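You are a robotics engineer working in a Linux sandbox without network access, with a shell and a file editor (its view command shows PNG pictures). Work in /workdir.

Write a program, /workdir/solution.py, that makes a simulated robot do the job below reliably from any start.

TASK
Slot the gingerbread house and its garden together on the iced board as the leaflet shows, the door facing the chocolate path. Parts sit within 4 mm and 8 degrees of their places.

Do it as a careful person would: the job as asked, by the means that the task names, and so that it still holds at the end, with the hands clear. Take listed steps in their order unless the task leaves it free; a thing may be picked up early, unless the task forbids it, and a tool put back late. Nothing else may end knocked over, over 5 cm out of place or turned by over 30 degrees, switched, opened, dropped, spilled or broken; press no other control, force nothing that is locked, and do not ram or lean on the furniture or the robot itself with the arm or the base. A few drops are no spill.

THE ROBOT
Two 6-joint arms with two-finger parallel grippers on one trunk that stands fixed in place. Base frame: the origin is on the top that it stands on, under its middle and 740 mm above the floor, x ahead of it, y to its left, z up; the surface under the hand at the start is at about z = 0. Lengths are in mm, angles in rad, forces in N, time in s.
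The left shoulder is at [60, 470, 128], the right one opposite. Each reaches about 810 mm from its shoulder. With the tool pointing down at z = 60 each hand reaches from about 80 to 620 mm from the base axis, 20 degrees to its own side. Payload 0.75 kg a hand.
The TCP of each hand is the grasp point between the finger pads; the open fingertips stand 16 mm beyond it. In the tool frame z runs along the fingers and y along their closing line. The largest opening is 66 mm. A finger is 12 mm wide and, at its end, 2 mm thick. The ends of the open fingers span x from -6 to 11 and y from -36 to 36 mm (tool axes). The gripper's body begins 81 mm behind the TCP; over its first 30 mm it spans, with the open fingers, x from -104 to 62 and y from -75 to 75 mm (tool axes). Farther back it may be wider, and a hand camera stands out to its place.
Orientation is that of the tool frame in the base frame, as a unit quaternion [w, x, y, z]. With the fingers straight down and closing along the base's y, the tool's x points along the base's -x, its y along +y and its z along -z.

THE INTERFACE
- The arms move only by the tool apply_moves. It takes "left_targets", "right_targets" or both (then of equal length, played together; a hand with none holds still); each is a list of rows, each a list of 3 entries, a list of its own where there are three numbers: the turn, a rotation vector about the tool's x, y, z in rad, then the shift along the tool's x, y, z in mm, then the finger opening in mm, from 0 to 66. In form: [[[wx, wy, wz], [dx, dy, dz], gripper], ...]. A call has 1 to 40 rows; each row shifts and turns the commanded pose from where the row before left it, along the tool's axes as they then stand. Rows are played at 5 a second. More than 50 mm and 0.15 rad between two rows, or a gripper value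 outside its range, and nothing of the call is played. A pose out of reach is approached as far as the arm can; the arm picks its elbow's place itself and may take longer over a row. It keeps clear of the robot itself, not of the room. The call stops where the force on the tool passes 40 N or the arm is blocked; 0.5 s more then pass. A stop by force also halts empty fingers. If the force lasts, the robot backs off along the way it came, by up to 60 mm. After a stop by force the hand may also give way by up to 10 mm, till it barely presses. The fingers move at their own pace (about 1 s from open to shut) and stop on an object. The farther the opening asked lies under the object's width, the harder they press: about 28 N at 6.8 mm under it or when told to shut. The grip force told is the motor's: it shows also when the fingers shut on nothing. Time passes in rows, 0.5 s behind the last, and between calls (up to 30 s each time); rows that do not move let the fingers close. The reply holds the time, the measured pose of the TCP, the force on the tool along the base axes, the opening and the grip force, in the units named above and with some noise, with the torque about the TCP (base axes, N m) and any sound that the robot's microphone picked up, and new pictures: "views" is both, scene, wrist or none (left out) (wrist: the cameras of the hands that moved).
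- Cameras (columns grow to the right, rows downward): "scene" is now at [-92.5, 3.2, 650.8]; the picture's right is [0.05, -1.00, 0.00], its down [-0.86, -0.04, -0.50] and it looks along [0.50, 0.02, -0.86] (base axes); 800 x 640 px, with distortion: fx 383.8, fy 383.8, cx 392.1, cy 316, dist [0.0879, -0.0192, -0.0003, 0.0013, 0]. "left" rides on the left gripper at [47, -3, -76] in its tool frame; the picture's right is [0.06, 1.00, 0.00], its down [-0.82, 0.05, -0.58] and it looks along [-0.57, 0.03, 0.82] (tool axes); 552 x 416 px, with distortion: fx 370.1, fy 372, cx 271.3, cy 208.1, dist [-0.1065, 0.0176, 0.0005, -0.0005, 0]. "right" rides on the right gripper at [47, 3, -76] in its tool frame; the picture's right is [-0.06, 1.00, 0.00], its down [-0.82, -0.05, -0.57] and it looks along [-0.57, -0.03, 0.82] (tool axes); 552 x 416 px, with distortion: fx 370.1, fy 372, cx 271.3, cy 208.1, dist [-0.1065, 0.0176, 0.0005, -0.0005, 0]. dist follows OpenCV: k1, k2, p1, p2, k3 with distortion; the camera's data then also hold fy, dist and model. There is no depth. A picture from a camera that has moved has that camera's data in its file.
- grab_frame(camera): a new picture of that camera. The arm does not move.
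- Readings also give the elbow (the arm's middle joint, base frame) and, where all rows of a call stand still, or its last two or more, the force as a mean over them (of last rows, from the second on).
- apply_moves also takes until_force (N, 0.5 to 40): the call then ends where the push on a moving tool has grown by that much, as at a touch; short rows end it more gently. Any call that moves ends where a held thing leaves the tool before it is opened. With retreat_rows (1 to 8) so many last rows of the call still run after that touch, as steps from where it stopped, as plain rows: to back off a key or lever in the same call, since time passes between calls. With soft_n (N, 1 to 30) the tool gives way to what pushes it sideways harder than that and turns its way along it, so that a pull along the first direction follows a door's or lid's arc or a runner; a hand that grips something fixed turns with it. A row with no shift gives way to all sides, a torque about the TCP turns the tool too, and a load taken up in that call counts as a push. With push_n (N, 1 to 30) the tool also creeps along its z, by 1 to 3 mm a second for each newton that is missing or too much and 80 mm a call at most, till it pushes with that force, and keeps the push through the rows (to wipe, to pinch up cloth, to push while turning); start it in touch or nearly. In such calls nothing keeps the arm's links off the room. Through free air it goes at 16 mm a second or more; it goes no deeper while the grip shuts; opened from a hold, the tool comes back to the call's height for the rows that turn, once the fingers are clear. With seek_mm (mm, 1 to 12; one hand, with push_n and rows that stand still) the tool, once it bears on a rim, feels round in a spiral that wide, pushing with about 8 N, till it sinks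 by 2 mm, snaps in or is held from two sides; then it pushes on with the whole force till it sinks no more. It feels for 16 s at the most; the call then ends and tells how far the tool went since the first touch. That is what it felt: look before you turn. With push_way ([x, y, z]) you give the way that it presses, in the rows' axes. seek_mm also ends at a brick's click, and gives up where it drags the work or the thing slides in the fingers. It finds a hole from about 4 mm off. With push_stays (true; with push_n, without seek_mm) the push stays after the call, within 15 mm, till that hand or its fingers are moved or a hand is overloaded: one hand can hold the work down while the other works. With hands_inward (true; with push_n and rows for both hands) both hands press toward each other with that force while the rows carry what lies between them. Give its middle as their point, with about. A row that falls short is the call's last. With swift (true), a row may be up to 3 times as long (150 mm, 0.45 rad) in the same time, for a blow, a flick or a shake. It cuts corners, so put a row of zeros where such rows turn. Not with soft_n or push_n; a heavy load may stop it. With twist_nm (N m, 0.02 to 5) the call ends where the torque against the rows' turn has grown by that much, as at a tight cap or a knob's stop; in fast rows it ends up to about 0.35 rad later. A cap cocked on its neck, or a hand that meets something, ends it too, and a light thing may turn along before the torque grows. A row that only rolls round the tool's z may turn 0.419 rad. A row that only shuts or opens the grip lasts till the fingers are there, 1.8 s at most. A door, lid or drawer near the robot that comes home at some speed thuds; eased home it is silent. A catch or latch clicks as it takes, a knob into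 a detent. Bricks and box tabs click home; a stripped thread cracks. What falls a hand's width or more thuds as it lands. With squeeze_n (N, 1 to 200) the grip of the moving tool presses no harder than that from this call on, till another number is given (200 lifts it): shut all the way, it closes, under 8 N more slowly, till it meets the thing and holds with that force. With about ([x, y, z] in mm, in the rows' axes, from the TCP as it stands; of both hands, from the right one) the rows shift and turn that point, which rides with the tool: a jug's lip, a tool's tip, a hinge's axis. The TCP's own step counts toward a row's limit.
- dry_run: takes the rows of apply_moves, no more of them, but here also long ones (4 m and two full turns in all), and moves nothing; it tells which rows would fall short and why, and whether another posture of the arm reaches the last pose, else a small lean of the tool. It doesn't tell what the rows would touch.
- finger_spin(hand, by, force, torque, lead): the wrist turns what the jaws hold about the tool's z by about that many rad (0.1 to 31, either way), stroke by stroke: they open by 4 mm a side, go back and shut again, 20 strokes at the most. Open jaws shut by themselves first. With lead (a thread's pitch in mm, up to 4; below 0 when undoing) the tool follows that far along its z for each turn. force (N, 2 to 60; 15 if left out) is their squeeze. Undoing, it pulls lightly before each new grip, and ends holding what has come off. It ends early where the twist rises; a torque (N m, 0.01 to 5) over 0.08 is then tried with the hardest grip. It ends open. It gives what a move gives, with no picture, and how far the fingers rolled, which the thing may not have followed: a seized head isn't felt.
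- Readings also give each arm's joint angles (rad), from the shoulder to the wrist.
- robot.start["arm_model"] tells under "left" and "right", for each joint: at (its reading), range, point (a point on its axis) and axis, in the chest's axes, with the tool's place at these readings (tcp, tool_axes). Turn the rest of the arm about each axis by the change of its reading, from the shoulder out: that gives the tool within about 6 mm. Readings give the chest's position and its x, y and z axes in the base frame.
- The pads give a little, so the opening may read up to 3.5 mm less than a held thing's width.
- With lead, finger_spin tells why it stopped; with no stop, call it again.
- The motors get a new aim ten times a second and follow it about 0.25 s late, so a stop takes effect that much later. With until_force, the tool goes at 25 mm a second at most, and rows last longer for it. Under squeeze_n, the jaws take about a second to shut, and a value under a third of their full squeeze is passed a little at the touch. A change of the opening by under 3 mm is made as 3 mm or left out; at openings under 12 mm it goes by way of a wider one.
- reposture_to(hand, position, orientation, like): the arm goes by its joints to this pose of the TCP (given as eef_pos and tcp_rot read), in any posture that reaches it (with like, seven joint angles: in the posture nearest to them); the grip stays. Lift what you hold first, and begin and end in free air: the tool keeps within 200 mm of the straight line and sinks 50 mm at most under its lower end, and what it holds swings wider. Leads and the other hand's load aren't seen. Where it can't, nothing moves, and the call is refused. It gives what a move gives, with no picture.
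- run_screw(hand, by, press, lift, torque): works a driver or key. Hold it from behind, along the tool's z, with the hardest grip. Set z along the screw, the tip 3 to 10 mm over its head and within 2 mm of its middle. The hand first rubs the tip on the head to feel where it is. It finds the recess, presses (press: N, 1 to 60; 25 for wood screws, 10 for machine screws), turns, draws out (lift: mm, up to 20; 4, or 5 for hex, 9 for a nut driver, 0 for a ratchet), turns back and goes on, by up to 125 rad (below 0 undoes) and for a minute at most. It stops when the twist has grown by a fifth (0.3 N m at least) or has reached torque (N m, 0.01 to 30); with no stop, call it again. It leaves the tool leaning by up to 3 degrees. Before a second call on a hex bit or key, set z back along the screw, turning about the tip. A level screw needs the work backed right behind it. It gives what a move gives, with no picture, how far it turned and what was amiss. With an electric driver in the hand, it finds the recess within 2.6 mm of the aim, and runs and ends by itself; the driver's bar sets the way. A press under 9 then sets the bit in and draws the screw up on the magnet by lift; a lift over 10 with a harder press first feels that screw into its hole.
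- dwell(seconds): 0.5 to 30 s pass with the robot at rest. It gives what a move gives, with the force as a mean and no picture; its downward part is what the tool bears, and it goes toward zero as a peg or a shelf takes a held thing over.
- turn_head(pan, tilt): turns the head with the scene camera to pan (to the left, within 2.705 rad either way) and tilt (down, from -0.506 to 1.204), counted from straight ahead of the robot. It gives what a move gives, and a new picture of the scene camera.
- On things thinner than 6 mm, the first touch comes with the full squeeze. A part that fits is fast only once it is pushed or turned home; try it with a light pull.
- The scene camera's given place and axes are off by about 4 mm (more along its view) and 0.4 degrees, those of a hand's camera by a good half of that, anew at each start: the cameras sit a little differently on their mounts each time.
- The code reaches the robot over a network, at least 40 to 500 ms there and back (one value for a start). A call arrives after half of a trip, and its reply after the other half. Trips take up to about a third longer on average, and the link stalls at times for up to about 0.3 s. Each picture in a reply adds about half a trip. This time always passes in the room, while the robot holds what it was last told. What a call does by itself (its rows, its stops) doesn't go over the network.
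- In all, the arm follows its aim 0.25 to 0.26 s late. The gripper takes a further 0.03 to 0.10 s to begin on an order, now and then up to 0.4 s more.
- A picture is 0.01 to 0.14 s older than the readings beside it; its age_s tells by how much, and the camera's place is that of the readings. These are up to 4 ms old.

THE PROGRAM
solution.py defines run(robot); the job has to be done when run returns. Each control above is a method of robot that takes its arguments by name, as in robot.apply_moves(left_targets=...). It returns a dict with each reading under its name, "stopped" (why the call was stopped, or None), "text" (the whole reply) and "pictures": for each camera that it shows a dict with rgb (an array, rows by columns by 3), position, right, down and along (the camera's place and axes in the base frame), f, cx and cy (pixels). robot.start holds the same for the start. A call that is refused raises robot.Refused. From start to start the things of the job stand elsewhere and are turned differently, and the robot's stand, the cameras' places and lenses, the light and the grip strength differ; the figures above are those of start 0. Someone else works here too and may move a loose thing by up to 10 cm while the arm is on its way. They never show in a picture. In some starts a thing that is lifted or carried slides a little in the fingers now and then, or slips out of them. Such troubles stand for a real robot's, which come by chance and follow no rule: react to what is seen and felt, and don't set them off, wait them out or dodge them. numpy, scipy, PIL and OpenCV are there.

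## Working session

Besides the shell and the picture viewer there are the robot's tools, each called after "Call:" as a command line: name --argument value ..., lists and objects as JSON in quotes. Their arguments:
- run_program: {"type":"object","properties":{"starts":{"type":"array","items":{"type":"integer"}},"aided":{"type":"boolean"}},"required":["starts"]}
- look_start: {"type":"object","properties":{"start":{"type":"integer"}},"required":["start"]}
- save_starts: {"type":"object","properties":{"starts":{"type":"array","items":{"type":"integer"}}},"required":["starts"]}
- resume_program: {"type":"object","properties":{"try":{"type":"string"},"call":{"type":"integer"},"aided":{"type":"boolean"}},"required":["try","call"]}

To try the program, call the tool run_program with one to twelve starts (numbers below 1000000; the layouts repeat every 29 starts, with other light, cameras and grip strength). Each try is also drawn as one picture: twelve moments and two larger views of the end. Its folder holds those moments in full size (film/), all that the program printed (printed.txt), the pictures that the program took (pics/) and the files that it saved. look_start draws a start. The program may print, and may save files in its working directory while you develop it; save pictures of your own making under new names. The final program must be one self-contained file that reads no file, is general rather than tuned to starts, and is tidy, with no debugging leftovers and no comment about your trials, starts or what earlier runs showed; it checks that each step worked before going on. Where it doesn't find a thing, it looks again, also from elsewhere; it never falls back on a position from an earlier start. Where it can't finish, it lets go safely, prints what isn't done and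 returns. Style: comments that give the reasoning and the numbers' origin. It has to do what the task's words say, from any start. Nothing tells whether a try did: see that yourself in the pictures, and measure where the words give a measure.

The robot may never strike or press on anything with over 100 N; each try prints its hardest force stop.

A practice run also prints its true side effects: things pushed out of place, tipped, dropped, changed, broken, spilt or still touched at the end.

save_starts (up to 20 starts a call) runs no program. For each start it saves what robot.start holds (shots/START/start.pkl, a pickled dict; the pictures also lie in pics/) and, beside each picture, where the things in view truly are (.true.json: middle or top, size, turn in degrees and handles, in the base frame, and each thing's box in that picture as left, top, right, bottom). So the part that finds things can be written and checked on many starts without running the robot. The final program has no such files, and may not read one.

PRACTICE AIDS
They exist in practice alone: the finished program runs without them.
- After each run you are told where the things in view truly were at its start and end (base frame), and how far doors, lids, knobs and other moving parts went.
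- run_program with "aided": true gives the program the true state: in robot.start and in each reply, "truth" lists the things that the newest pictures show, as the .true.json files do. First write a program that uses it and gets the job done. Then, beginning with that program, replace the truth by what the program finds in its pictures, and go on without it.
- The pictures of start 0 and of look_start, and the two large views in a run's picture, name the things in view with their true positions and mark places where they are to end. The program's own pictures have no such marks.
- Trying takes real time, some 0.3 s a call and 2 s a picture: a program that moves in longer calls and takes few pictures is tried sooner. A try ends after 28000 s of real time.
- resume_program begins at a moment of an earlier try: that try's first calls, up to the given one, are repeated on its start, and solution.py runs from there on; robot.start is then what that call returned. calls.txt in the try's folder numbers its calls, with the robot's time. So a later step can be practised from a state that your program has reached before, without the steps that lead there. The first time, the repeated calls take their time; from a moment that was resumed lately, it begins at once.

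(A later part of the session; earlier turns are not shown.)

Call:
run_program --starts '[19,35,16,37,31,20,18,30]' --aided true

```text
start 19: the program ran to its end; ended at 866 s after 528 calls; force stops 0; side effects: none; picture: runs/102_start19/film.png
truly, at the start (base frame, mm): iced house board middle [289.0, 28.0, 13.0], turned 176.0 degrees; gingerbread side wall middle [317.0, 376.0, 54.0], turned -93.0 degrees; door gable middle [367.0, 373.0, 67.0], turned -93.0 degrees; gingerbread roof panel middle [265.0, -325.0, 32.0], turned 0.0 degrees; biscuit tree middle [410.0, 250.0, 56.0], turned -93.0 degrees; biscuit fence middle [415.0, -197.0, 33.0], turned -90.0 degrees; lollipop middle [463.0, -260.0, 5.0], turned -18.0 degrees; gingerbread side wall middle [267.0, 379.0, 54.0], turned -93.0 degrees; window gable middle [417.0, 370.0, 67.0], turned -93.0 degrees; gingerbread roof panel middle [385.0, -325.0, 32.0], turned 0.0 degrees; biscuit tree middle [360.0, 253.0, 56.0], turned -93.0 degrees; biscuit fence middle [365.0, -197.0, 33.0], turned -90.0 degrees; lollipop middle [310.0, -222.0, 45.0], turned -90.0 degrees; gingerbread chimney middle [255.0, -214.0, 41.0], turned 51.0 degrees; gingerbread man middle [310.0, 256.0, 54.0], turned -93.0 degrees; biscuit snowman middle [260.0, 259.0, 54.0], turned -93.0 degrees
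truly, at the end (base frame, mm): iced house board middle [289.0, 28.0, 13.0], turned 176.0 degrees; gingerbread side wall middle [241.0, -4.0, 60.0], turned -94.0 degrees; door gable middle [289.0, 33.0, 85.0], turned 176.0 degrees; gingerbread roof panel middle [265.0, -325.0, 32.0], turned 0.0 degrees; biscuit tree middle [410.0, 250.0, 56.0], turned -93.0 degrees; biscuit fence middle [415.0, -197.0, 33.0], turned -90.0 degrees; lollipop middle [463.0, -260.0, 5.0], turned -18.0 degrees; gingerbread side wall middle [331.0, -10.0, 60.0], turned 86.0 degrees; window gable middle [283.0, -47.0, 85.0], turned 176.0 degrees; gingerbread roof panel middle [400.0, -309.0, 32.0], turned 0.0 degrees; biscuit tree middle [360.0, 253.0, 56.0], turned -93.0 degrees; biscuit fence middle [365.0, -197.0, 33.0], turned -90.0 degrees; lollipop middle [310.0, -222.0, 45.0], turned -90.0 degrees; gingerbread chimney middle [255.0, -214.0, 41.0], turned 51.0 degrees; gingerbread man middle [310.0, 256.0, 54.0], turned -93.0 degrees; biscuit snowman middle [260.0, 259.0, 54.0], turned -93.0 degrees

start 35: the program ran to its end; ended at 1776 s after 955 calls; force stops 0; side effects: none; picture: runs/102_start35/film.png
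truly, at the start (base frame, mm): iced house board middle [325.0, 35.0, 13.0], turned -90.0 degrees; gingerbread side wall middle [329.0, 406.0, 54.0], turned -95.0 degrees; door gable middle [378.0, 401.0, 67.0], turned -95.0 degrees; gingerbread roof panel middle [270.0, -384.0, 32.0], turned 11.0 degrees; biscuit tree middle [418.0, 277.0, 56.0], turned -95.0 degrees; biscuit fence middle [394.0, -231.0, 33.0], turned -79.0 degrees; lollipop middle [243.0, -173.0, 5.0], turned -30.0 degrees; gingerbread side wall middle [279.0, 410.0, 54.0], turned -95.0 degrees; window gable middle [428.0, 397.0, 67.0], turned -95.0 degrees; gingerbread roof panel middle [388.0, -362.0, 32.0], turned 11.0 degrees; biscuit tree middle [368.0, 282.0, 56.0], turned -95.0 degrees; biscuit fence middle [345.0, -240.0, 33.0], turned -79.0 degrees; lollipop middle [295.0, -275.0, 45.0], turned -79.0 degrees; gingerbread chimney middle [286.0, -220.0, 41.0], turned -75.0 degrees; gingerbread man middle [318.0, 286.0, 54.0], turned -95.0 degrees; biscuit snowman middle [268.0, 290.0, 54.0], turned -95.0 degrees
truly, at the end (base frame, mm): iced house board middle [325.0, 35.0, 13.0], turned -90.0 degrees; gingerbread side wall middle [360.0, -10.0, 60.0], turned 180.0 degrees; door gable middle [321.0, 35.0, 85.0], turned 90.0 degrees; gingerbread roof panel middle [270.0, -384.0, 32.0], turned 11.0 degrees; biscuit tree middle [418.0, 277.0, 56.0], turned -95.0 degrees; biscuit fence middle [394.0, -231.0, 33.0], turned -79.0 degrees; lollipop middle [99.0, 58.0, 5.0], turned -121.0 degrees; gingerbread side wall middle [360.0, 80.0, 60.0], turned 180.0 degrees; window gable middle [400.0, 35.0, 85.0], turned -90.0 degrees; gingerbread roof panel middle [124.0, -132.0, 14.0], turned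 -1.0 degrees; biscuit tree middle [368.0, 282.0, 56.0], turned -95.0 degrees; biscuit fence middle [345.0, -240.0, 33.0], turned -79.0 degrees; lollipop middle [295.0, -275.0, 45.0], turned -79.0 degrees; gingerbread chimney middle [286.0, -220.0, 41.0], turned -75.0 degrees; gingerbread man middle [318.0, 286.0, 54.0], turned -95.0 degrees; roof rack middle [320.0, -326.0, 9.0], turned -79.0 degrees

start 16: the program ran to its end; ended at 1164 s after 625 calls; force stops 0; side effects: none; picture: runs/102_start16/film.png
truly, at the start (base frame, mm): iced house board middle [275.0, 35.0, 13.0], turned -90.0 degrees; gingerbread side wall middle [261.0, 400.0, 54.0], turned -89.0 degrees; door gable middle [311.0, 401.0, 67.0], turned -89.0 degrees; gingerbread roof panel middle [215.0, -325.0, 32.0], turned 0.0 degrees; biscuit tree middle [364.0, 283.0, 56.0], turned -89.0 degrees; biscuit fence middle [365.0, -197.0, 33.0], turned -90.0 degrees; lollipop middle [223.0, -116.0, 31.0], turned -43.0 degrees; gingerbread side wall middle [211.0, 399.0, 54.0], turned -89.0 degrees; window gable middle [361.0, 403.0, 67.0], turned -89.0 degrees; gingerbread roof panel middle [335.0, -325.0, 32.0], turned 0.0 degrees; biscuit tree middle [314.0, 281.0, 56.0], turned -89.0 degrees; biscuit fence middle [315.0, -197.0, 33.0], turned -90.0 degrees; lollipop middle [444.0, -346.0, 5.0], turned -58.0 degrees; gingerbread chimney middle [195.0, -195.0, 41.0], turned -90.0 degrees; gingerbread man middle [264.0, 280.0, 54.0], turned -89.0 degrees; biscuit snowman middle [214.0, 279.0, 54.0], turned -89.0 degrees
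truly, at the end (base frame, mm): iced house board middle [275.0, 35.0, 13.0], turned -90.0 degrees; gingerbread side wall middle [310.0, 80.0, 60.0], turned -180.0 degrees; door gable middle [270.0, 34.0, 85.0], turned 91.0 degrees; gingerbread roof panel middle [215.0, -325.0, 32.0], turned 0.0 degrees; biscuit tree middle [364.0, 283.0, 56.0], turned -89.0 degrees; biscuit fence middle [365.0, -197.0, 33.0], turned -90.0 degrees; lollipop middle [480.0, 357.0, 5.0], turned 151.0 degrees; gingerbread side wall middle [310.0, -10.0, 60.0], turned -180.0 degrees; window gable middle [350.0, 35.0, 85.0], turned 90.0 degrees; gingerbread roof panel middle [338.0, -314.0, 32.0], turned 6.0 degrees; biscuit tree middle [314.0, 281.0, 56.0], turned -89.0 degrees; biscuit fence middle [315.0, -197.0, 33.0], turned -90.0 degrees; gingerbread chimney middle [195.0, -195.0, 41.0], turned -90.0 degrees; gingerbread man middle [264.0, 280.0, 54.0], turned -89.0 degrees; biscuit snowman middle [214.0, 279.0, 54.0], turned -89.0 degrees; roof rack middle [275.0, -277.0, 9.0], turned -90.0 degrees

start 37: the program ran to its end; ended at 1316 s after 854 calls; force stops 0; side effects: none; picture: runs/102_start37/film.png
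truly, at the start (base frame, mm): iced house board middle [276.0, 38.0, 13.0], turned -5.0 degrees; gingerbread side wall middle [323.0, 375.0, 54.0], turned -88.0 degrees; door gable middle [373.0, 377.0, 67.0], turned -88.0 degrees; gingerbread roof panel middle [265.0, -325.0, 32.0], turned 0.0 degrees; biscuit tree middle [428.0, 259.0, 56.0], turned -88.0 degrees; biscuit fence middle [415.0, -197.0, 33.0], turned -90.0 degrees; lollipop middle [310.0, -169.0, 45.0], turned -90.0 degrees; gingerbread side wall middle [273.0, 373.0, 54.0], turned -88.0 degrees; window gable middle [423.0, 379.0, 67.0], turned -88.0 degrees; gingerbread roof panel middle [394.0, -343.0, 32.0], turned 2.0 degrees; biscuit tree middle [378.0, 257.0, 56.0], turned -88.0 degrees; biscuit fence middle [365.0, -197.0, 33.0], turned -90.0 degrees; lollipop middle [489.0, -209.0, 5.0], turned -38.0 degrees; gingerbread chimney middle [272.0, -159.0, 41.0], turned -102.0 degrees; gingerbread man middle [328.0, 255.0, 54.0], turned -88.0 degrees; biscuit snowman middle [278.0, 253.0, 54.0], turned -88.0 degrees
truly, at the end (base frame, mm): iced house board middle [276.0, 38.0, 13.0], turned -5.0 degrees; gingerbread side wall middle [236.0, 77.0, 60.0], turned -95.0 degrees; door gable middle [277.0, 33.0, 85.0], turned 174.0 degrees; gingerbread roof panel middle [234.0, 78.0, 127.0], turned 174.0 degrees; biscuit tree middle [428.0, 259.0, 56.0], turned -88.0 degrees; biscuit fence middle [415.0, -197.0, 33.0], turned -90.0 degrees; lollipop middle [310.0, -169.0, 45.0], turned -90.0 degrees; gingerbread side wall middle [325.0, 69.0, 60.0], turned 85.0 degrees; window gable middle [284.0, 112.0, 85.0], turned -6.0 degrees; gingerbread roof panel middle [327.0, 69.0, 127.0], turned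 -6.0 degrees; biscuit tree middle [378.0, 257.0, 56.0], turned -88.0 degrees; biscuit fence middle [365.0, -197.0, 33.0], turned -90.0 degrees; lollipop middle [489.0, -209.0, 5.0], turned -38.0 degrees; gingerbread chimney middle [277.0, -108.0, 19.0], turned 88.0 degrees; gingerbread man middle [328.0, 255.0, 54.0], turned -88.0 degrees; biscuit snowman middle [278.0, 253.0, 54.0], turned -88.0 degrees

start 31: the program ran to its end; ended at 1340 s after 861 calls; force stops 0; side effects: none; picture: runs/102_start31/film.png
truly, at the start (base frame, mm): iced house board middle [325.0, 37.0, 13.0], turned -89.0 degrees; gingerbread side wall middle [319.0, 385.0, 54.0], turned -87.0 degrees; gingerbread roof panel middle [265.0, -325.0, 32.0], turned 0.0 degrees; biscuit tree middle [425.0, 270.0, 56.0], turned -87.0 degrees; biscuit fence middle [415.0, -197.0, 33.0], turned -90.0 degrees; lollipop middle [454.0, -167.0, 5.0], turned 19.0 degrees; gingerbread side wall middle [269.0, 382.0, 54.0], turned -87.0 degrees; gingerbread roof panel middle [385.0, -325.0, 32.0], turned 0.0 degrees; biscuit tree middle [375.0, 268.0, 56.0], turned -87.0 degrees; biscuit fence middle [365.0, -197.0, 33.0], turned -90.0 degrees; lollipop middle [484.0, -205.0, 5.0], turned -32.0 degrees; gingerbread chimney middle [245.0, -195.0, 41.0], turned -90.0 degrees; gingerbread man middle [325.0, 265.0, 54.0], turned -87.0 degrees; biscuit snowman middle [275.0, 262.0, 54.0], turned -87.0 degrees; roof rack middle [325.0, -277.0, 9.0], turned -90.0 degrees; gingerbread leaflet middle [608.0, -236.0, 133.0], turned -90.0 degrees
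truly, at the end (base frame, mm): iced house board middle [325.0, 37.0, 13.0], turned -89.0 degrees; gingerbread side wall middle [360.0, -7.0, 60.0], turned -180.0 degrees; door gable middle [320.0, 38.0, 85.0], turned 91.0 degrees; gingerbread roof panel middle [236.0, -325.0, 32.0], turned 0.0 degrees; biscuit tree middle [425.0, 270.0, 56.0], turned -87.0 degrees; biscuit fence middle [386.0, -197.0, 33.0], turned -90.0 degrees; lollipop middle [95.0, -149.0, 5.0], turned 119.0 degrees; gingerbread side wall middle [359.0, 83.0, 60.0], turned -180.0 degrees; window gable middle [400.0, 38.0, 85.0], turned -89.0 degrees; gingerbread roof panel middle [357.0, -304.0, 32.0], turned 0.0 degrees; biscuit tree middle [375.0, 268.0, 56.0], turned -87.0 degrees; biscuit fence middle [335.0, -197.0, 33.0], turned -91.0 degrees; lollipop middle [484.0, -205.0, 5.0], turned -32.0 degrees; gingerbread chimney middle [217.0, -196.0, 41.0], turned -91.0 degrees; gingerbread man middle [325.0, 265.0, 54.0], turned -87.0 degrees; biscuit snowman middle [275.0, 262.0, 54.0], turned -87.0 degrees

start 20: the program ran to its end; ended at 1502 s after 897 calls; force stops 0; side effects: none; picture: runs/102_start20/film.png
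truly, at the start (base frame, mm): iced house board middle [275.0, 35.0, 13.0], turned -90.0 degrees; gingerbread side wall middle [248.0, 399.0, 54.0], turned -86.0 degrees; door gable middle [298.0, 403.0, 67.0], turned -86.0 degrees; gingerbread roof panel middle [215.0, -325.0, 32.0], turned 0.0 degrees; biscuit tree middle [357.0, 287.0, 56.0], turned -86.0 degrees; biscuit fence middle [365.0, -197.0, 33.0], turned -90.0 degrees; lollipop middle [348.0, -112.0, 31.0], turned 152.0 degrees; gingerbread side wall middle [198.0, 396.0, 54.0], turned -86.0 degrees; window gable middle [348.0, 407.0, 67.0], turned -86.0 degrees; gingerbread roof panel middle [335.0, -325.0, 32.0], turned 0.0 degrees; biscuit tree middle [307.0, 283.0, 56.0], turned -86.0 degrees; biscuit fence middle [315.0, -197.0, 33.0], turned -90.0 degrees; lollipop middle [407.0, -155.0, 5.0], turned 38.0 degrees; gingerbread chimney middle [252.0, -199.0, 41.0], turned -119.0 degrees; gingerbread man middle [257.0, 280.0, 54.0], turned -86.0 degrees; biscuit snowman middle [207.0, 276.0, 54.0], turned -86.0 degrees
truly, at the end (base frame, mm): iced house board middle [275.0, 35.0, 13.0], turned -90.0 degrees; gingerbread side wall middle [310.0, 80.0, 60.0], turned 180.0 degrees; door gable middle [270.0, 35.0, 85.0], turned 90.0 degrees; gingerbread roof panel middle [311.0, 81.0, 127.0], turned 89.0 degrees; biscuit tree middle [357.0, 287.0, 56.0], turned -86.0 degrees; biscuit fence middle [365.0, -197.0, 33.0], turned -90.0 degrees; lollipop middle [108.0, 90.0, 5.0], turned -179.0 degrees; gingerbread side wall middle [310.0, -10.0, 60.0], turned -180.0 degrees; window gable middle [350.0, 34.0, 85.0], turned 90.0 degrees; gingerbread roof panel middle [331.0, -308.0, 32.0], turned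 -4.0 degrees; biscuit tree middle [307.0, 283.0, 56.0], turned -86.0 degrees; biscuit fence middle [315.0, -196.0, 33.0], turned -90.0 degrees; lollipop middle [106.0, -237.0, 5.0], turned 179.0 degrees; gingerbread chimney middle [252.0, -199.0, 41.0], turned -119.0 degrees; gingerbread man middle [257.0, 280.0, 54.0], turned -86.0 degrees; biscuit snowman middle [207.0, 276.0, 54.0], turned -86.0 degrees

start 18: the program ran to its end; ended at 1490 s after 1040 calls; force stops 0; side effects: none; picture: runs/102_start18/film.png
truly, at the start (base frame, mm): iced house board middle [260.0, 46.0, 13.0], turned -15.0 degrees; gingerbread side wall middle [308.0, 399.0, 54.0], turned -93.0 degrees; door gable middle [358.0, 396.0, 67.0], turned -93.0 degrees; gingerbread roof panel middle [265.0, -325.0, 32.0], turned 0.0 degrees; biscuit tree middle [402.0, 274.0, 56.0], turned -93.0 degrees; biscuit fence middle [415.0, -197.0, 33.0], turned -90.0 degrees; lollipop middle [310.0, -169.0, 45.0], turned -90.0 degrees; gingerbread side wall middle [258.0, 401.0, 54.0], turned -93.0 degrees; window gable middle [408.0, 394.0, 67.0], turned -93.0 degrees; gingerbread roof panel middle [385.0, -325.0, 32.0], turned 0.0 degrees; biscuit tree middle [352.0, 276.0, 56.0], turned -93.0 degrees; biscuit fence middle [365.0, -197.0, 33.0], turned -90.0 degrees; lollipop middle [461.0, -246.0, 5.0], turned 164.0 degrees; gingerbread chimney middle [245.0, -195.0, 41.0], turned -90.0 degrees; gingerbread man middle [302.0, 279.0, 54.0], turned -93.0 degrees; biscuit snowman middle [252.0, 281.0, 54.0], turned -93.0 degrees
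truly, at the end (base frame, mm): iced house board middle [260.0, 46.0, 13.0], turned -15.0 degrees; gingerbread side wall middle [226.0, 92.0, 60.0], turned -105.0 degrees; door gable middle [259.0, 41.0, 85.0], turned 165.0 degrees; gingerbread roof panel middle [315.0, 69.0, 127.0], turned -15.0 degrees; biscuit tree middle [387.0, 73.0, 62.0], turned -15.0 degrees; biscuit fence middle [415.0, -197.0, 33.0], turned -90.0 degrees; lollipop middle [310.0, -169.0, 45.0], turned -90.0 degrees; gingerbread side wall middle [313.0, 68.0, 60.0], turned 75.0 degrees; window gable middle [280.0, 118.0, 85.0], turned 165.0 degrees; gingerbread roof panel middle [225.0, 93.0, 127.0], turned 165.0 degrees; biscuit tree middle [163.0, 134.0, 62.0], turned 165.0 degrees; biscuit fence middle [365.0, -197.0, 33.0], turned -90.0 degrees; lollipop middle [461.0, -246.0, 5.0], turned 164.0 degrees; gingerbread chimney middle [270.0, 81.0, 165.0], turned -15.0 degrees; gingerbread man middle [302.0, 279.0, 54.0], turned -93.0 degrees; biscuit snowman middle [214.0, 273.0, 20.0], turned -104.0 degrees

start 30: the program ran to its end; ended at 1696 s after 1123 calls; force stops 0; side effects: none; picture: runs/102_start30/film.png
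truly, at the start (base frame, mm): iced house board middle [343.0, 42.0, 13.0], turned -92.0 degrees; gingerbread side wall middle [319.0, 402.0, 54.0], turned -91.0 degrees; door gable middle [369.0, 401.0, 67.0], turned -91.0 degrees; gingerbread roof panel middle [265.0, -325.0, 32.0], turned 0.0 degrees; biscuit tree middle [417.0, 280.0, 56.0], turned -91.0 degrees; biscuit fence middle [415.0, -197.0, 33.0], turned -90.0 degrees; lollipop middle [463.0, -172.0, 5.0], turned 32.0 degrees; gingerbread side wall middle [269.0, 403.0, 54.0], turned -91.0 degrees; window gable middle [419.0, 400.0, 67.0], turned -91.0 degrees; gingerbread roof panel middle [385.0, -325.0, 32.0], turned 0.0 degrees; biscuit tree middle [367.0, 281.0, 56.0], turned -91.0 degrees; biscuit fence middle [365.0, -197.0, 33.0], turned -90.0 degrees; lollipop middle [310.0, -222.0, 45.0], turned -90.0 degrees; gingerbread chimney middle [229.0, -188.0, 41.0], turned 16.0 degrees; gingerbread man middle [317.0, 282.0, 54.0], turned -91.0 degrees; biscuit snowman middle [267.0, 283.0, 54.0], turned -91.0 degrees
truly, at the end (base frame, mm): iced house board middle [343.0, 42.0, 13.0], turned -92.0 degrees; gingerbread side wall middle [376.0, -5.0, 60.0], turned 178.0 degrees; door gable middle [337.0, 42.0, 85.0], turned 88.0 degrees; gingerbread roof panel middle [375.0, -6.0, 127.0], turned -92.0 degrees; biscuit tree middle [417.0, 280.0, 56.0], turned -91.0 degrees; biscuit fence middle [415.0, -197.0, 33.0], turned -90.0 degrees; lollipop middle [105.0, -25.0, 5.0], turned 120.0 degrees; gingerbread side wall middle [379.0, 85.0, 60.0], turned 178.0 degrees; window gable middle [417.0, 39.0, 85.0], turned -92.0 degrees; gingerbread roof panel middle [377.0, 87.0, 127.0], turned 88.0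 degrees; biscuit tree middle [367.0, 281.0, 56.0], turned -91.0 degrees; biscuit fence middle [365.0, -197.0, 33.0], turned -90.0 degrees; lollipop middle [310.0, -222.0, 45.0], turned -90.0 degrees; gingerbread chimney middle [238.0, -124.0, 27.0], turned -1.0 degrees; gingerbread man middle [317.0, 282.0, 54.0], turned -91.0 degrees; biscuit snowman middle [267.0, 283.0, 54.0], turned -91.0 degrees
```

```bash
cd /workdir && ./sm 102 | head -100; echo ------; ./dd 102 | head -60
```

```text
== runs/102_start16
  75  292  347s   slide left 36 in 10, short 2.1, aside 1.5 f [2.9, -3.9, 3.1]
 106  337  364s   slide left 28 in 6, short 11.8, aside 0.8 f [-6.3, 14.9, -0.9]
 544 1036  803s    HARD right 0.0 19.1
Trying again: dropped on purpose.
 546 1038  804s   HARD right 0.0 19.1
Trying again: dropped on purpose.
Trying again: dropped on purpose.
Trying again: dropped on purpose.
Trying again: dropped on purpose.
Trying again: dropped on purpose.
Trying again: dropped on purpose.
Trying again: dropped on purpose.
Trying again: dropped on purpose.
Trying again: dropped on purpose.
Trying again: dropped on purpose.
Trying again: dropped on purpose.
Trying again: dropped on purpose.
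Trying again: dropped on purpose.
END wall 1.3 0.4; END wall 1.0 0.2; END window gable 1.7 0.4; END door gable 1.4 1.3; END roof panel None; END roof panel None; END chimney None; END tree None; END tree None; END man None; END snowman None; END lollipop None; END lollipop None; END fence None
TRUE wall 0.0; wall 0.0; wind 0.5; door 1.1; roof [395.3  28.  -94.7]; roof [302.7  28.  -94.7]; chim [ 230.  -115.  -124.6]; tree [-130.   -21.    -5.5]; tree [-362.   -21.    -5.5]; man [-133.    34.    -5.4]; snow [-355.9  -16.    -5.5]; loll [-286.   280. 
 625 1164  845s  finished
== runs/102_start18
 469  764  623s    HARD right 0.0 22.0
Trying again: dropped on purpose.
Trying again: dropped on purpose.
Trying again: dropped on purpose.
Trying again: dropped on purpose.
 489  791  634s   LOSE roof panel
 984 1423 1007s    HARD left 0.0 23.3
Trying again: dropped on purpose.
Trying again: dropped on purpose.
Trying again: dropped on purpose.
Trying again: dropped on purpose.
Trying again: dropped on purpose.
Trying again: dropped on purpose.
Trying again: dropped on purpose.
Trying again: dropped on purpose.
Trying again: dropped on purpose.
Trying again: dropped on purpose.
END wall 1.3 0.7; END wall 1.1 0.5; END window gable 2.2 1.3; END door gable 1.5 0.2; END roof panel 2.8 0.4; END roof panel 2.2 0.3; END chimney 2.9 0.6; END tree 0.4 0.4; END tree 1.0 1.1; END snowman None; END man None; END lollipop None; END lollipop None;
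TRUE wall 0.5; wall 0.7; wind 0.9; door 0.6; roof 1.7; roof 1.4; chim 1.6; tree 1.2; tree 0.7; snow [-215.1  252.4  -39.5]; man [ 92.3 280.9  -5.4]; loll [  67.9 -119.7   -5.5]; loll [ 139.9 -119.7   -5.5]; fenc [  66.3 -107.5   -6. ]; fenc [ 262.3 -107.5   -6
1040 1490 1030s  finished
== runs/102_start19
Trying again: dropped on purpose.
Trying again: dropped on purpose.
Trying again: dropped on purpose.
Trying again: dropped on purpose.
Trying again: dropped on purpose.
Trying again: dropped on purpose.
Trying again: dropped on purpose.
Trying again: dropped on purpose.
Trying again: dropped on purpose.
Trying again: dropped on purpose.
Trying again: dropped on purpose.
Trying again: dropped on purpose.
Trying again: dropped on purpose.
Trying again: dropped on purpose.
END wall 1.1 0.5; END wall 1.0 0.5; END door gable 1.3 0.2; END window gable 0.6 1.1; END roof panel None; END roof panel None; END chimney None; END tree None; END tree None; END man None; END snowman None; END lollipop None; END lollipop None; END fence None
TRUE wall 0.5; wall 0.7; door 0.6; wind 0.9; roof [-88.  293.4 -94.7]; roof [-46.9 318.8 -94.7]; chim [  17.   208.8 -124.6]; tree [  10.8 -289.9   -5.5]; tree [-171.1 -289.4   -5.5]; man [ 107.  -183.9   -5.4]; snow [ -66.9 -183.4   -5.5]; loll [ -2.4 322.9  
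 528  866  669s  finished
== runs/102_start20
 132  396  439s   slide right 42 in 11, short 2.1, aside 0.9 f [2.6, 0.9, 13.2]
Trying again: dropped on purpose.
Trying again: dropped on purpose.
 828 1398  982s   HARD right 0.0 19.7
Trying again: dropped on purpose.
 834 1407  985s   HARD right 0.0 19.6
Trying again: dropped on purpose.
Trying again: dropped on purpose.
Trying again: dropped on purpose.
Trying again: dropped on purpose.
 858 1443  998s   HARD right 0.0 19.5
Trying again: dropped on purpose.
 860 1446  999s   HARD right 0.0 19.8
 864 1453 1001s   HARD right 0.0 19.5
Trying again: dropped on purpose.
Trying again: dropped on purpose.
 876 1471 1008s   HARD right 0.0 19.6
Trying again: dropped on purpose.
 882 1480 1010s   HARD right 0.0 19.3
Trying again: dropped on purpose.
 889 1490 1015s    HARD right 0.0 19.5
Trying again: dropped on purpose.
 896 1501 1018s   HARD right 0.0 19.4
Trying again: dropped on purpose.
END wall 1.0 0.2; END wall 1.2 0.6; END window gable 1.1 0.8; END door gable 1.3 0.4; END roof panel 1.2 0.4; END roof panel None; END chimney None; END tree None; END tree None; END man None; END snowman None; END lollipop None; END lollipop None; END fence N
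TRUE wall 0.0; wall 0.0; wind 1.1; door 0.5; roof 1.1; roof [-92.3   1.    0.3]; chim [ 234.   -58.  -124.6]; tree [-132.   -28.    -5.5]; tree [-364.   -28.    -5.5]; man [-133.    27.    -5.4]; snow [-352.9  -23.    -5.5]; loll [-19.  -92.  -45.5]; loll [-91
 897 1502 1019s  finished
== runs/102_start30
Trying again: dropped on purpose.
Trying again: dropped on purpose.
Trying again: dropped on purpose.
Trying again: dropped on purpose.
Trying again: dropped on purpose.
Trying again: dropped on purpose.
Trying again: dropped on purpose.
Trying again: dropped on purpose.
Trying again: dropped on purpose.
Trying again: dropped on purpose.
------
== runs/102_start16
 540 1029 800s DROP roof panel [11.1 24.5 70.6]
 544 1036 803s HARD right 0.0 19.1
 546 1038 804s HARD right 0.0 19.1
 546 1038 804s DROP roof panel [12.2 35.8 79.7]
 552 1048 807s DROP roof panel [12.8 36.3 80.3]
 558 1058 810s DROP roof panel [13.9 36.2 80.7]
 564 1067 813s DROP roof panel [14.5 36.6 81.5]
 570 1077 816s DROP roof panel [15.4 37. 82.2]
 576 1086 819s DROP roof panel [15.2 37.1 83. ]
 582 1096 822s DROP roof panel [15.1 37. 83.8]
 588 1105 825s DROP roof panel [15.9 36.4 84.3]
 594 1115 828s DROP roof panel [16.6 36.4 84.7]
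 600 1124 831s DROP roof panel [17. 36.1 85.2]
 606 1133 833s DROP roof panel [17.8 35.4 85.3]
 612 1144 838s route roof panel right 0.7 [50. 0. 17.] w20 z[ 0. 0. -1.] b30 0s
 613 1145 838s DROP roof panel [17.6 53.3 83. ]
 619 1154 841s DROP roof panel [16.4 68.3 87.1]
END wall 1.3 0.4; END wall 1.0 0.2; END window gable 1.7 0.4; END door gable 1.4 1.3; 
== runs/102_start18
 465 758 621s DROP roof panel [ 3. 0. 56.7]
 469 764 623s HARD right 0.0 22.0
 471 766 624s DROP roof panel [ 1.9 0.7 64.5]
 477 774 627s DROP roof panel [ 2.5 1.7 66.1]
 483 782 630s DROP roof panel [ 3. 1.9 67.1]
 489 791 634s LOSE roof panel
 508 825 658s find roof panel 0.78 [ 379.3 -324.9 29.1] est-true [ 0.3 2.1 -2.9] tilt 0/0 yaw 1/1 6s
 509 833 662s route roof panel right 2.5 [50. 0. 20.] w20 z[ 0.2 -0.4 -0.9] b30 1s
 509 833 662s route roof panel right 2.6 [50. 0. 20.] w20 z[ 0.2 -0.4 -0.9] b30 1s
 580 918 720s route roof panel left 2.6 [50. 0. 20.] w20 z[ 0.2 -0.4 -0.9] b30 0s
 580 918 720s route roof panel right 2.6 [50. 0. 20.] w20 z[ 0. 0.5 -0.9] b30 0s
 643 991 782s route chimney right 1.4 [ 0. 0. 30.] w38 z[ 0. 0.5 -0.9] b42 1s
 703 1061 825s route tree left 1.4 [ 0. 0. 76.] w8 z[-0. 0. -1.] b42 1s
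 703 1061 826s route tree left 1.4 [ 0. 0. 76.] w8 z[-0. 0. -1.] b42 1s
 772 1149 875s route tree left 1.3 [ 0. 0. 76.] w8 z[-0. 0. -1.] b42 1s
 935 1358 976s route snowman left 2.0 [ 0. 0. 78.] w8 z[ 0.3 -0. -1. ] b36 1s
 980 1418 1006s DROP snowman [ 15.5 -35.6 73. ]
 984 1423 1007s HARD left 0.0 23.3
 986 1425 1008s DROP snowman [ 18.1 -46.4 87.8]
 992 1432 1011s DROP snowman [ 18.1 -47.3 88.6]
 998 1440 1014s DROP snowman [ 18.3 -47.7 89.3]
1004 1447 1016s DROP snowman [ 18.2 -48. 89.5]
1010 1454 1018s DROP snowman [ 19.5 -47.8 90.3]
1016 1461 1020s DROP snowman [ 20. -48.4 90.9]
1022 1468 1022s DROP snowman [ 20.5 -48.2 91.6]
1028 1475 1025s DROP snowman [ 20.9 -48.7 92.7]
1034 1482 1027s DROP snowman [ 21.1 -49.3 94. ]
END wall 1.3 0.7; END wall 1.1 0.5; END window gable 2.2 1.3; END door gable 1.5 0.2; END roof panel 2.8 0.4; END roof panel 2.2 0.3; E
== runs/102_start19
 443 748 622s DROP roof panel [20.6 33.2 81.3]
 449 755 626s DROP roof panel [ 25.7 46.9 109.2]
 455 764 629s DROP roof panel [ 27.1 46.1 110.8]
 461 772 632s DROP roof panel [ 27.7 45.7 111.7]
 467 780 635s DROP roof panel [ 27.6 45.5 112.6]
 473 788 638s DROP roof panel [ 27.3 45. 113.5]
 479 796 641s DROP roof panel [ 28. 44.6 114. ]
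 485 805 644s DROP roof panel [ 28.3 44.3 114.5]
 491 813 646s DROP roof panel [ 27.7 44. 114.8]
 497 821 649s DROP roof panel [ 27.3 43.9 114.7]
 503 830 652s DROP roof panel [ 27.4 43.9 114.9]
```

```bash
cd /workdir && cat dev/suffix.py; cat sm; cat dd; ls; ls -d tries/102* 2>/dev/null || ls -d */102* 
```

```text
# ---- development only
import pickle,time,glob,os,sys,traceback
np.set_printoptions(suppress=True,linewidth=220,precision=1)
CFG=dict(stop_after=None,troubles=4,skip=(),verbose=1)
#CFG
class D: n=0;t=0;t0=time.time();truth=None;depth=0;k=0;shots=[];calls=[]
def P(*a): print('%4d %4.0f %4.0fs'%(D.n,D.t,time.time()-D.t0),' '*D.depth,*a,flush=True)
_call=Arm.call
def call(self,control,**k):
    r=_call(self,control,**k);D.n+=1;D.t=r['t'];D.last=r
    if r.get('truth') and r['pictures']: D.truth=r['truth']['things'] if isinstance(r['truth'],dict) else r['truth']
    D.calls.append((D.n,self.side,control.__name__,self.q.copy(),self.motors.copy(),self.aim.copy(),self.gap,r[self.side+'_ft_force'],self.squeeze))
    if self.load and self.squeeze>19 and not getattr(self,'hard',0): P('HARD',self.side,self.gap,self.squeeze)
    self.hard=self.squeeze>19
    if r['stopped'] or 'heard' in r['text'] or 'out of reach' in r['text']: P('!!',self.side,r['stopped'],[l for l in r['text'].split('\n') if 'heard' in l or 'reach' in l],r[self.side+'_ft_force'])
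    return r
Arm.call=call
KEY={'wall':'side wall','man':'gingerbread man'}
def vs_truth(part):
    if not D.truth: return ''
    c=[t for t in D.truth if KEY.get(part.name,part.name) in t['name']]
    if not c: return 'no truth'
    t=min(c,key=lambda t:norm(t['centre']-part.middle()))
    return 'est-true %s tilt %.0f/%.0f yaw %.0f/%.0f'%(part.middle()-t['centre'],np.degrees(np.arccos(part.T[2,2])),t['tilt'],np.degrees(np.arctan2(part.T[1,0],part.T[0,0])),t['yaw'])
def draw(view,things,others):
    im=view.rgb.copy()
    for t in things:
        m=view.visible_marks(t,others)
        if not len(m): continue
        uv,n,_=view.edges(m,t.T);off,cl=view.match(m,uv,n,2)
        for p,o,c in zip(uv,off,cl):
            cv2.circle(im,tuple(np.round(p*8).astype(int)),6,(0,255,0) if c>0 and abs(o)<.8 else (255,255,0) if c>0 else (255,0,255),-1,cv2.LINE_AA,3)
    return im
Room.all_places=property(lambda r:sorted(r.places,key=lambda p:[i for i,q in enumerate(itertools.chain(*leaflet_steps())) if q.name==p.name and np.allclose(q.T,p.T)]))
def state(b):
    r=b.room;fit_=[r.board,r.leaflet,r.rack,r.tray];pl=r.all_places;owners=[None]+fit_+b.arms
    return dict(t=D.t,n=D.n,fit=[(f.T,f in r.fittings) for f in fit_],seat=b.scene_seat,lens={a.side:dict(a.lens,rgb=a.lens['rgb'].shape) for a in b.arms},
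        parts=[(p.local,[o is p.parent for o in owners].index(True),p.known,pl.index(p.place) if p.place else None) for p in r.parts],
        arms=[dict({k:getattr(a,k) for k in 'offset camera mount opening grip margin aim band q T gap squeeze motors'.split()},load=r.parts.index(a.load) if a.load else None) for a in b.arms],
        extra={k:v for k,v in b.__dict__.items() if isinstance(v,(int,float,bool,set))})
def restore(b,s):
    r=b.room;fit_=[r.board,r.leaflet,r.rack,r.tray];pl=r.all_places;owners=[None]+fit_+b.arms
    for f,(T,k) in zip(fit_,s['fit']): f.T=T
    r.fittings=[f for f,(T,k) in zip(fit_,s['fit']) if k];b.scene_seat=s['seat'];r.put_in_order()
    for p,(l,o,k,i) in zip(r.parts,s['parts']):
        p.parent,p.local,p.known,p.place=owners[o],l,k,None if i is None else pl[i]
        if i is not None: pl[i].part=p
    for a,d in zip(b.arms,s['arms']):
        a.__dict__.update(d);a.load=None if d['load'] is None else r.parts[d['load']]
    pass
def keep(tag,views,things,**more):
    b=D.b;D.k+=1;name='dbg/%04d_%03d_%s'%(D.n,D.k,tag.replace(' ','_'))
    if not views: return
    ims=[draw(v,things,b.room.things()) for v in views];h=max(i.shape[0] for i in ims)
    cv2.imwrite(name+'.jpg',np.hstack([cv2.copyMakeBorder(i,0,h-i.shape[0],0,0,0) for i in ims])[...,::-1])
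    pickle.dump(dict(state=state(b),views=[(v.raw,v.T,v.T0,v.qs) for v in views],truth=D.truth,**more),open(name+'.pkl','wb'))
_view=Team.view
def view(self,picture,T):
    v=_view(self,picture,T);v.T0=T;v.qs=[(a.side,a.q,a.gap) for a in self.arms]
    v.raw=dict(picture,rgb=cv2.imencode('.png',picture['rgb'])[1]);return v
Team.view=view
def wrap(cls,name,before=None,after=None,indent=True):
    f=getattr(cls,name) if cls else globals()[name]
    def g(*a,**k):
        x=before(*a,**k) if before else None
        D.depth+=indent
        try: r=f(*a,**k)
        finally: D.depth-=indent
        if after: after(r,x,*a,**k)
        return r
    if cls: setattr(cls,name,g)
    else: globals()[name]=g
def dT(A,B,p):
    d=drift(A@inverse(B),p);return '%s %s'%(d[:3],d[3:]/DEG)
def sup(views,p): return ' '.join('%.2f/%d'%v.support(p,D.b.room.things()) for v in views)
def a_pin(r,x,b,views,part,*a):
    P('pin',part.name,r,'' if r and sys._getframe(2).f_code.co_name=='measure' else sup(views,part),'moved',dT(part.T,x,part.middle()),vs_truth(part));keep('pin_'+part.name,views,[part],before=x,part=b.room.parts.index(part),args=a)
wrap(Team,'pinpoint',lambda b,v,p,*a:p.T,a_pin)
def a_meas(r,x,b,views,part,place,*a):
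    r and P('measured',sup(views,part),'board',sup(views,b.room.board),'off goal',dT(part.T,place.goal(b.room.board),apply(part.T,place.point)),'miss %.1f %.1f'%place.miss(part,b.room.board),'cams',*['%.1f'%norm(drift(v.T@inverse(v.T0),part.middle())[:3]) for v in views])
wrap(Builder,'measure',None,a_meas)
def a_fp(r,x,room,views,part,near,*a):
    P('find',part.name,'%.2f'%r,part.middle(),vs_truth(part),'%.0fs'%(time.time()-x))
    if r>.35: keep('find_'+part.name,views,[part],near=near)
wrap(Room,'find_part',lambda *a:time.time(),a_fp)
wrap(Room,'find_fitting',None,lambda r,x,room,v,t:P('fitting',t.name,r,t.T[:2,3],'%.1f'%(turn_of(t.T)[2]/DEG),'%.2f/%d'%v.support(room.group(t)[0],room.group(t)[1])))
wrap(Room,'lose',lambda room,p:sys._getframe(2).f_code.co_name not in('note','pick') and P('LOSE',p.name),None,0)
def a_adj(r,x,b,s,g):
    if len(s)%6==0:
        res=np.array([drift(forward(a.side,m+a.offset)@a.camera@seen@inverse(b.room.board.T),b.room.board.middle()) for a,m,seen,w in s])
        P('calib',*[(1000*a.offset,drift(inverse(a.mount)@a.camera,0*X)*np.repeat([1,1000],3)) for a in b.arms],'res',res.std(0)*np.repeat([10,1000],3),b.room.board.T[:2,3])
wrap(Team,'adjust',None,a_adj)
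wrap(Team,'identify',lambda b,s:P('identify at',s))
wrap(Room,'seek_fitting',None,lambda r,x,room,v,t,*a:len(v)>1 and (P('seek',t.name,r,t.T[:2,3],sup(v,room.group(t)[0])),keep('seek',v,[p for p in room.parts if p.parent is t])))
def g2s(g): return '%s w%.0f z%s b%d'%(apply(g['T'],PINCH).round(),g['width'],g['T'][:3,2],g['back'])
wrap(None,'find_route',lambda *a:time.time(),lambda r,x,room,part,*a:P('route',part.name,r.side,'%.1f'%r.cost,g2s(r.grip) if r.side else '','' if r.target in (None,a[0]) else ('via',r.target.flat,(room.board.T@r.target.T)[:3,3]),'%.0fs'%(time.time()-x)))
wrap(Builder,'take',lambda b,a,p,g:P('TAKE',a.side,p.name,g2s(g)))
wrap(Builder,'insert',lambda b,a,p:P('INSERT',a.side,p.name,p.T[:3,3]))
wrap(Team,'misplaced',None,lambda r,x,b,v:(P('overview',*['%s %.2f/%d'%(p.name[:3],*s) for p in b.room.parts if p.known and not p.holder() for s in [v.support(p,b.room.things())] if s[1]>20 and s[0]<.4]),r and keep('over',[v],r)))
wrap(Builder,'inspect',lambda b:P('INSPECT'))
wrap(Arm,'grasp',lambda a,w:D.n,lambda r,x,a,w:P('GRASP',a.side,'w%.1f in %d: from %.1f to %.1f/%.0f'%(w,D.n-x,[c[6] for c in D.calls if c[1]==a.side][-3],a.gap,a.squeeze)))
wrap(Builder,'recover',lambda b:P('RECOVER'))
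wrap(Arm,'slide',lambda a,g,p,w,*r:(D.n,a.miss(g,p)@w),lambda r,x,a,g,p,w,*_:(CFG['verbose'] or r>1.5) and P('slide',a.side,'%.0f in %d, short %.1f, aside %.1f'%(x[1],D.n-x[0],r,norm(np.cross(a.miss(g,p),w))),'f',D.last[a.side+'_ft_force']))
wrap(Arm,'settle',lambda *a:D.n,lambda r,x,a,g,p,w:CFG['verbose'] and P('settle',a.side,D.n-x,a.miss(g,p),'%.1f'%(norm(turn_of(inverse(a.T)@g))/DEG)))
wrap(Arm,'travel',lambda *a,**k:D.t,lambda r,x,a,path,**k:(k or CFG['verbose']>1) and P('travel',a.side,len(path),a.T[:3,3],'err',a.miss(forward(a.side,path[-1]),0*X),'%.0fs'%(D.t-x),[l for l in D.last['text'].split('\n') if not l.startswith(('left_','right_','t:','chest','head'))] if k else ''))
wrap(Arm,'set_opening',lambda a,o:(a.opening,a.gap,a.squeeze),lambda r,x,a,o:(x[0]==0 and o) and P('shut' if o==0 else 'open',a.side,'from %.1f/%.0f to %.1f/%.0f'%(*x[1:],a.gap,a.squeeze)))
wrap(Descent,'corner_first',lambda w,a,t:P('corner first %.1f'%t))
wrap(Arm,'rezero',lambda a,*s:a.aim,lambda r,x,a,*s:a.aim is x and P('!! rezero refused'))
class Stop(Exception): pass
_play=Arm.play;D.dropped=0;D.picks={}
wrap(Room,'pick',lambda r,p,a:(setattr(D,'origin',p.middle()),D.picks.update({p.name:D.picks.get(p.name,0)+1})),None,0)
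def play(self,aims,**k):
    d=CFG.get('drop')
    if d and self.load and len(aims)>4 and (self.load.name,D.picks[self.load.name]) in d[D.seed%len(d)]:
        mid=apply(forward(self.side,np.array(aims)+self.offset)@self.load.local,self.load.shape.middle())
        far=np.flatnonzero(norm(mid-D.origin)>45+(D.seed+D.n)%41)
        if len(far):
            D.dropped=1;i=max(far[0],1);_play(self,aims[:i]);self.opening=self.grip['width']+5
            P('DROP',self.load.name,mid[i]-D.origin);_play(self,aims[i:i+2]+aims[i+1:i+2],squeeze_n=200);self.move_fingers(self.opening)
            self.opening=0.;D.victim=self.load;self.move_fingers(0)
            raise Trouble('dropped on purpose')
    return _play(self,aims,**k)
Arm.play=play
def b_adv(b,*a,**k):
    pickle.dump(state(b),open('state_%04d.pkl'%D.n,'wb'))
    if D.dropped and (CFG.get('look') or D.victim.place and D.victim.place.name==D.victim.name and not CFG.get('go_on')): raise Stop
    if CFG['stop_after'] is not None and sum(p.place is not None for p in b.room.parts)>=CFG['stop_after']: raise Stop
wrap(Builder,'carry',b_adv,None,0)
wrap(Builder,'lay_down',lambda b,a:P('LAY DOWN',a.side))
for _n in 'find_shove','find_sweep': wrap(None,_n,lambda *a:time.time(),lambda r,x,room,p,_n=_n:P('DRAG',_n,p.middle(),r.side and (r.side,'%.0f'%r.merit,apply(r.tool,FINGER_TIP.mean(0)),r.tool[:3,2],r.move),'%.0fs'%(time.time()-x)))
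wrap(Builder,'find_in_hand',lambda b,a:a.load.T,lambda r,x,b,a:P('in hand',r,dT(a.load.T,x,a.T[:3,3])))
_print=print;D.troubles=0
def print(*a,**k):
    _print(*a,**k)
    if a and str(a[0]).startswith('Trying again'):
        D.troubles+=1
        if D.troubles>=CFG['troubles']: raise Stop

def run(robot):
    os.makedirs('dbg',exist_ok=True)
    if robot.start['t']>0:
        for f in sorted(glob.glob('/workdir/runs/*/state_*.pkl'))[::-1]:
            s=pickle.load(open(f,'rb'))
            if abs(s['t']-robot.start['t'])<.01 and norm(s['arms'][0]['motors']-read_joints(robot.start,'left'))<.01: break
        else: print('no state');return
        robot.start['pictures']={k:dict(v,rgb=np.zeros(v['rgb'],np.uint8)) for k,v in s['lens'].items()}
    b=D.b=Builder(robot);D.seed=CFG.get('seed',0)+int(10*sum(robot.start['left_eef_pos'])+10*sum(robot.start['right_eef_pos'][:2]))
    if robot.start['t']>0:
        print('restored',f);restore(b,s);D.n=s['n'];_s=b.survey
        b.begin=lambda:None
        def once(): b.survey=_s
        b.survey=once
    _f=b.fill
    def fill(p):
        if CFG['skip']=='all': raise Stop
        return p.name in CFG['skip'] or _f(p)
    b.fill=fill
    try: b.build();b.withdraw()
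    except Stop: pass
    except Exception: print('\n'.join(l for l in traceback.format_exc().split('\n') if '~' not in l and 'in g' not in l and 'r=f' not in l))
    for pl in itertools.chain(*b.room.steps): print('END',pl.name,pl.part and '%.1f %.1f'%pl.miss(pl.part,b.room.board),end='; ')
    try:
        for pan in (0,): b.overview(pan)
        t=next(t for t in D.truth if 'iced' in t['name']);B=level(*t['centre'][:2],0,t['yaw']);print('\nTRUE',end=' ')
        for pl in itertools.chain(*b.room.steps):
            m=apply(B@pl.T,KINDS[pl.name].shape.middle());c=[t['centre']-m for t in D.truth if KEY.get(pl.name,pl.name) in t['name']]
            e=min(c,key=norm) if c else None;print(pl.name[:4],'?' if e is None else '%.1f'%norm(e) if norm(e)<2 else B[:3,:3].T@e,end='; ')
    except Exception as e: print(repr(e))
    print();P('finished');pickle.dump(D.calls,open('calls.pkl','wb'));print('\n'*3000)
#!/bin/bash
# sm RUN : summary of the troubles in each start of a run
cd /workdir; for d in runs/$1*; do echo "== $d"; grep -v '^$' $d/printed.txt | grep -E "${P:-Trying|!!|HARD|LOSE|slide|LAY|DRAG|shoved|END|TRUE|finished|Error|File|Giving}" | cut -c1-${W:-260} | tail -${N:-40}; done
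#!/bin/bash
cd /workdir; for d in runs/$1*; do echo == $d; grep -v '^$' $d/printed.txt | sed -n '/DROP/,$p' | grep -E 'DROP|find |route|Trying|!!|in hand|slide|LAY|DRAG|LOSE|HARD|Error|File|END' | grep -v 'on purpose' | sed 's/  */ /g; s/END [a-z ]* None; //g' | cut -c1-${W:-135} | head -${N:-30}; done
dd
dev
mk.sh
mx.sh
mx2.sh
pics
pl
py
runs
shots
sm
solution.py
src
start0
tmp
runs/102_start16
runs/102_start18
runs/102_start19
runs/102_start20
runs/102_start30
runs/102_start31
runs/102_start35
runs/102_start37
```

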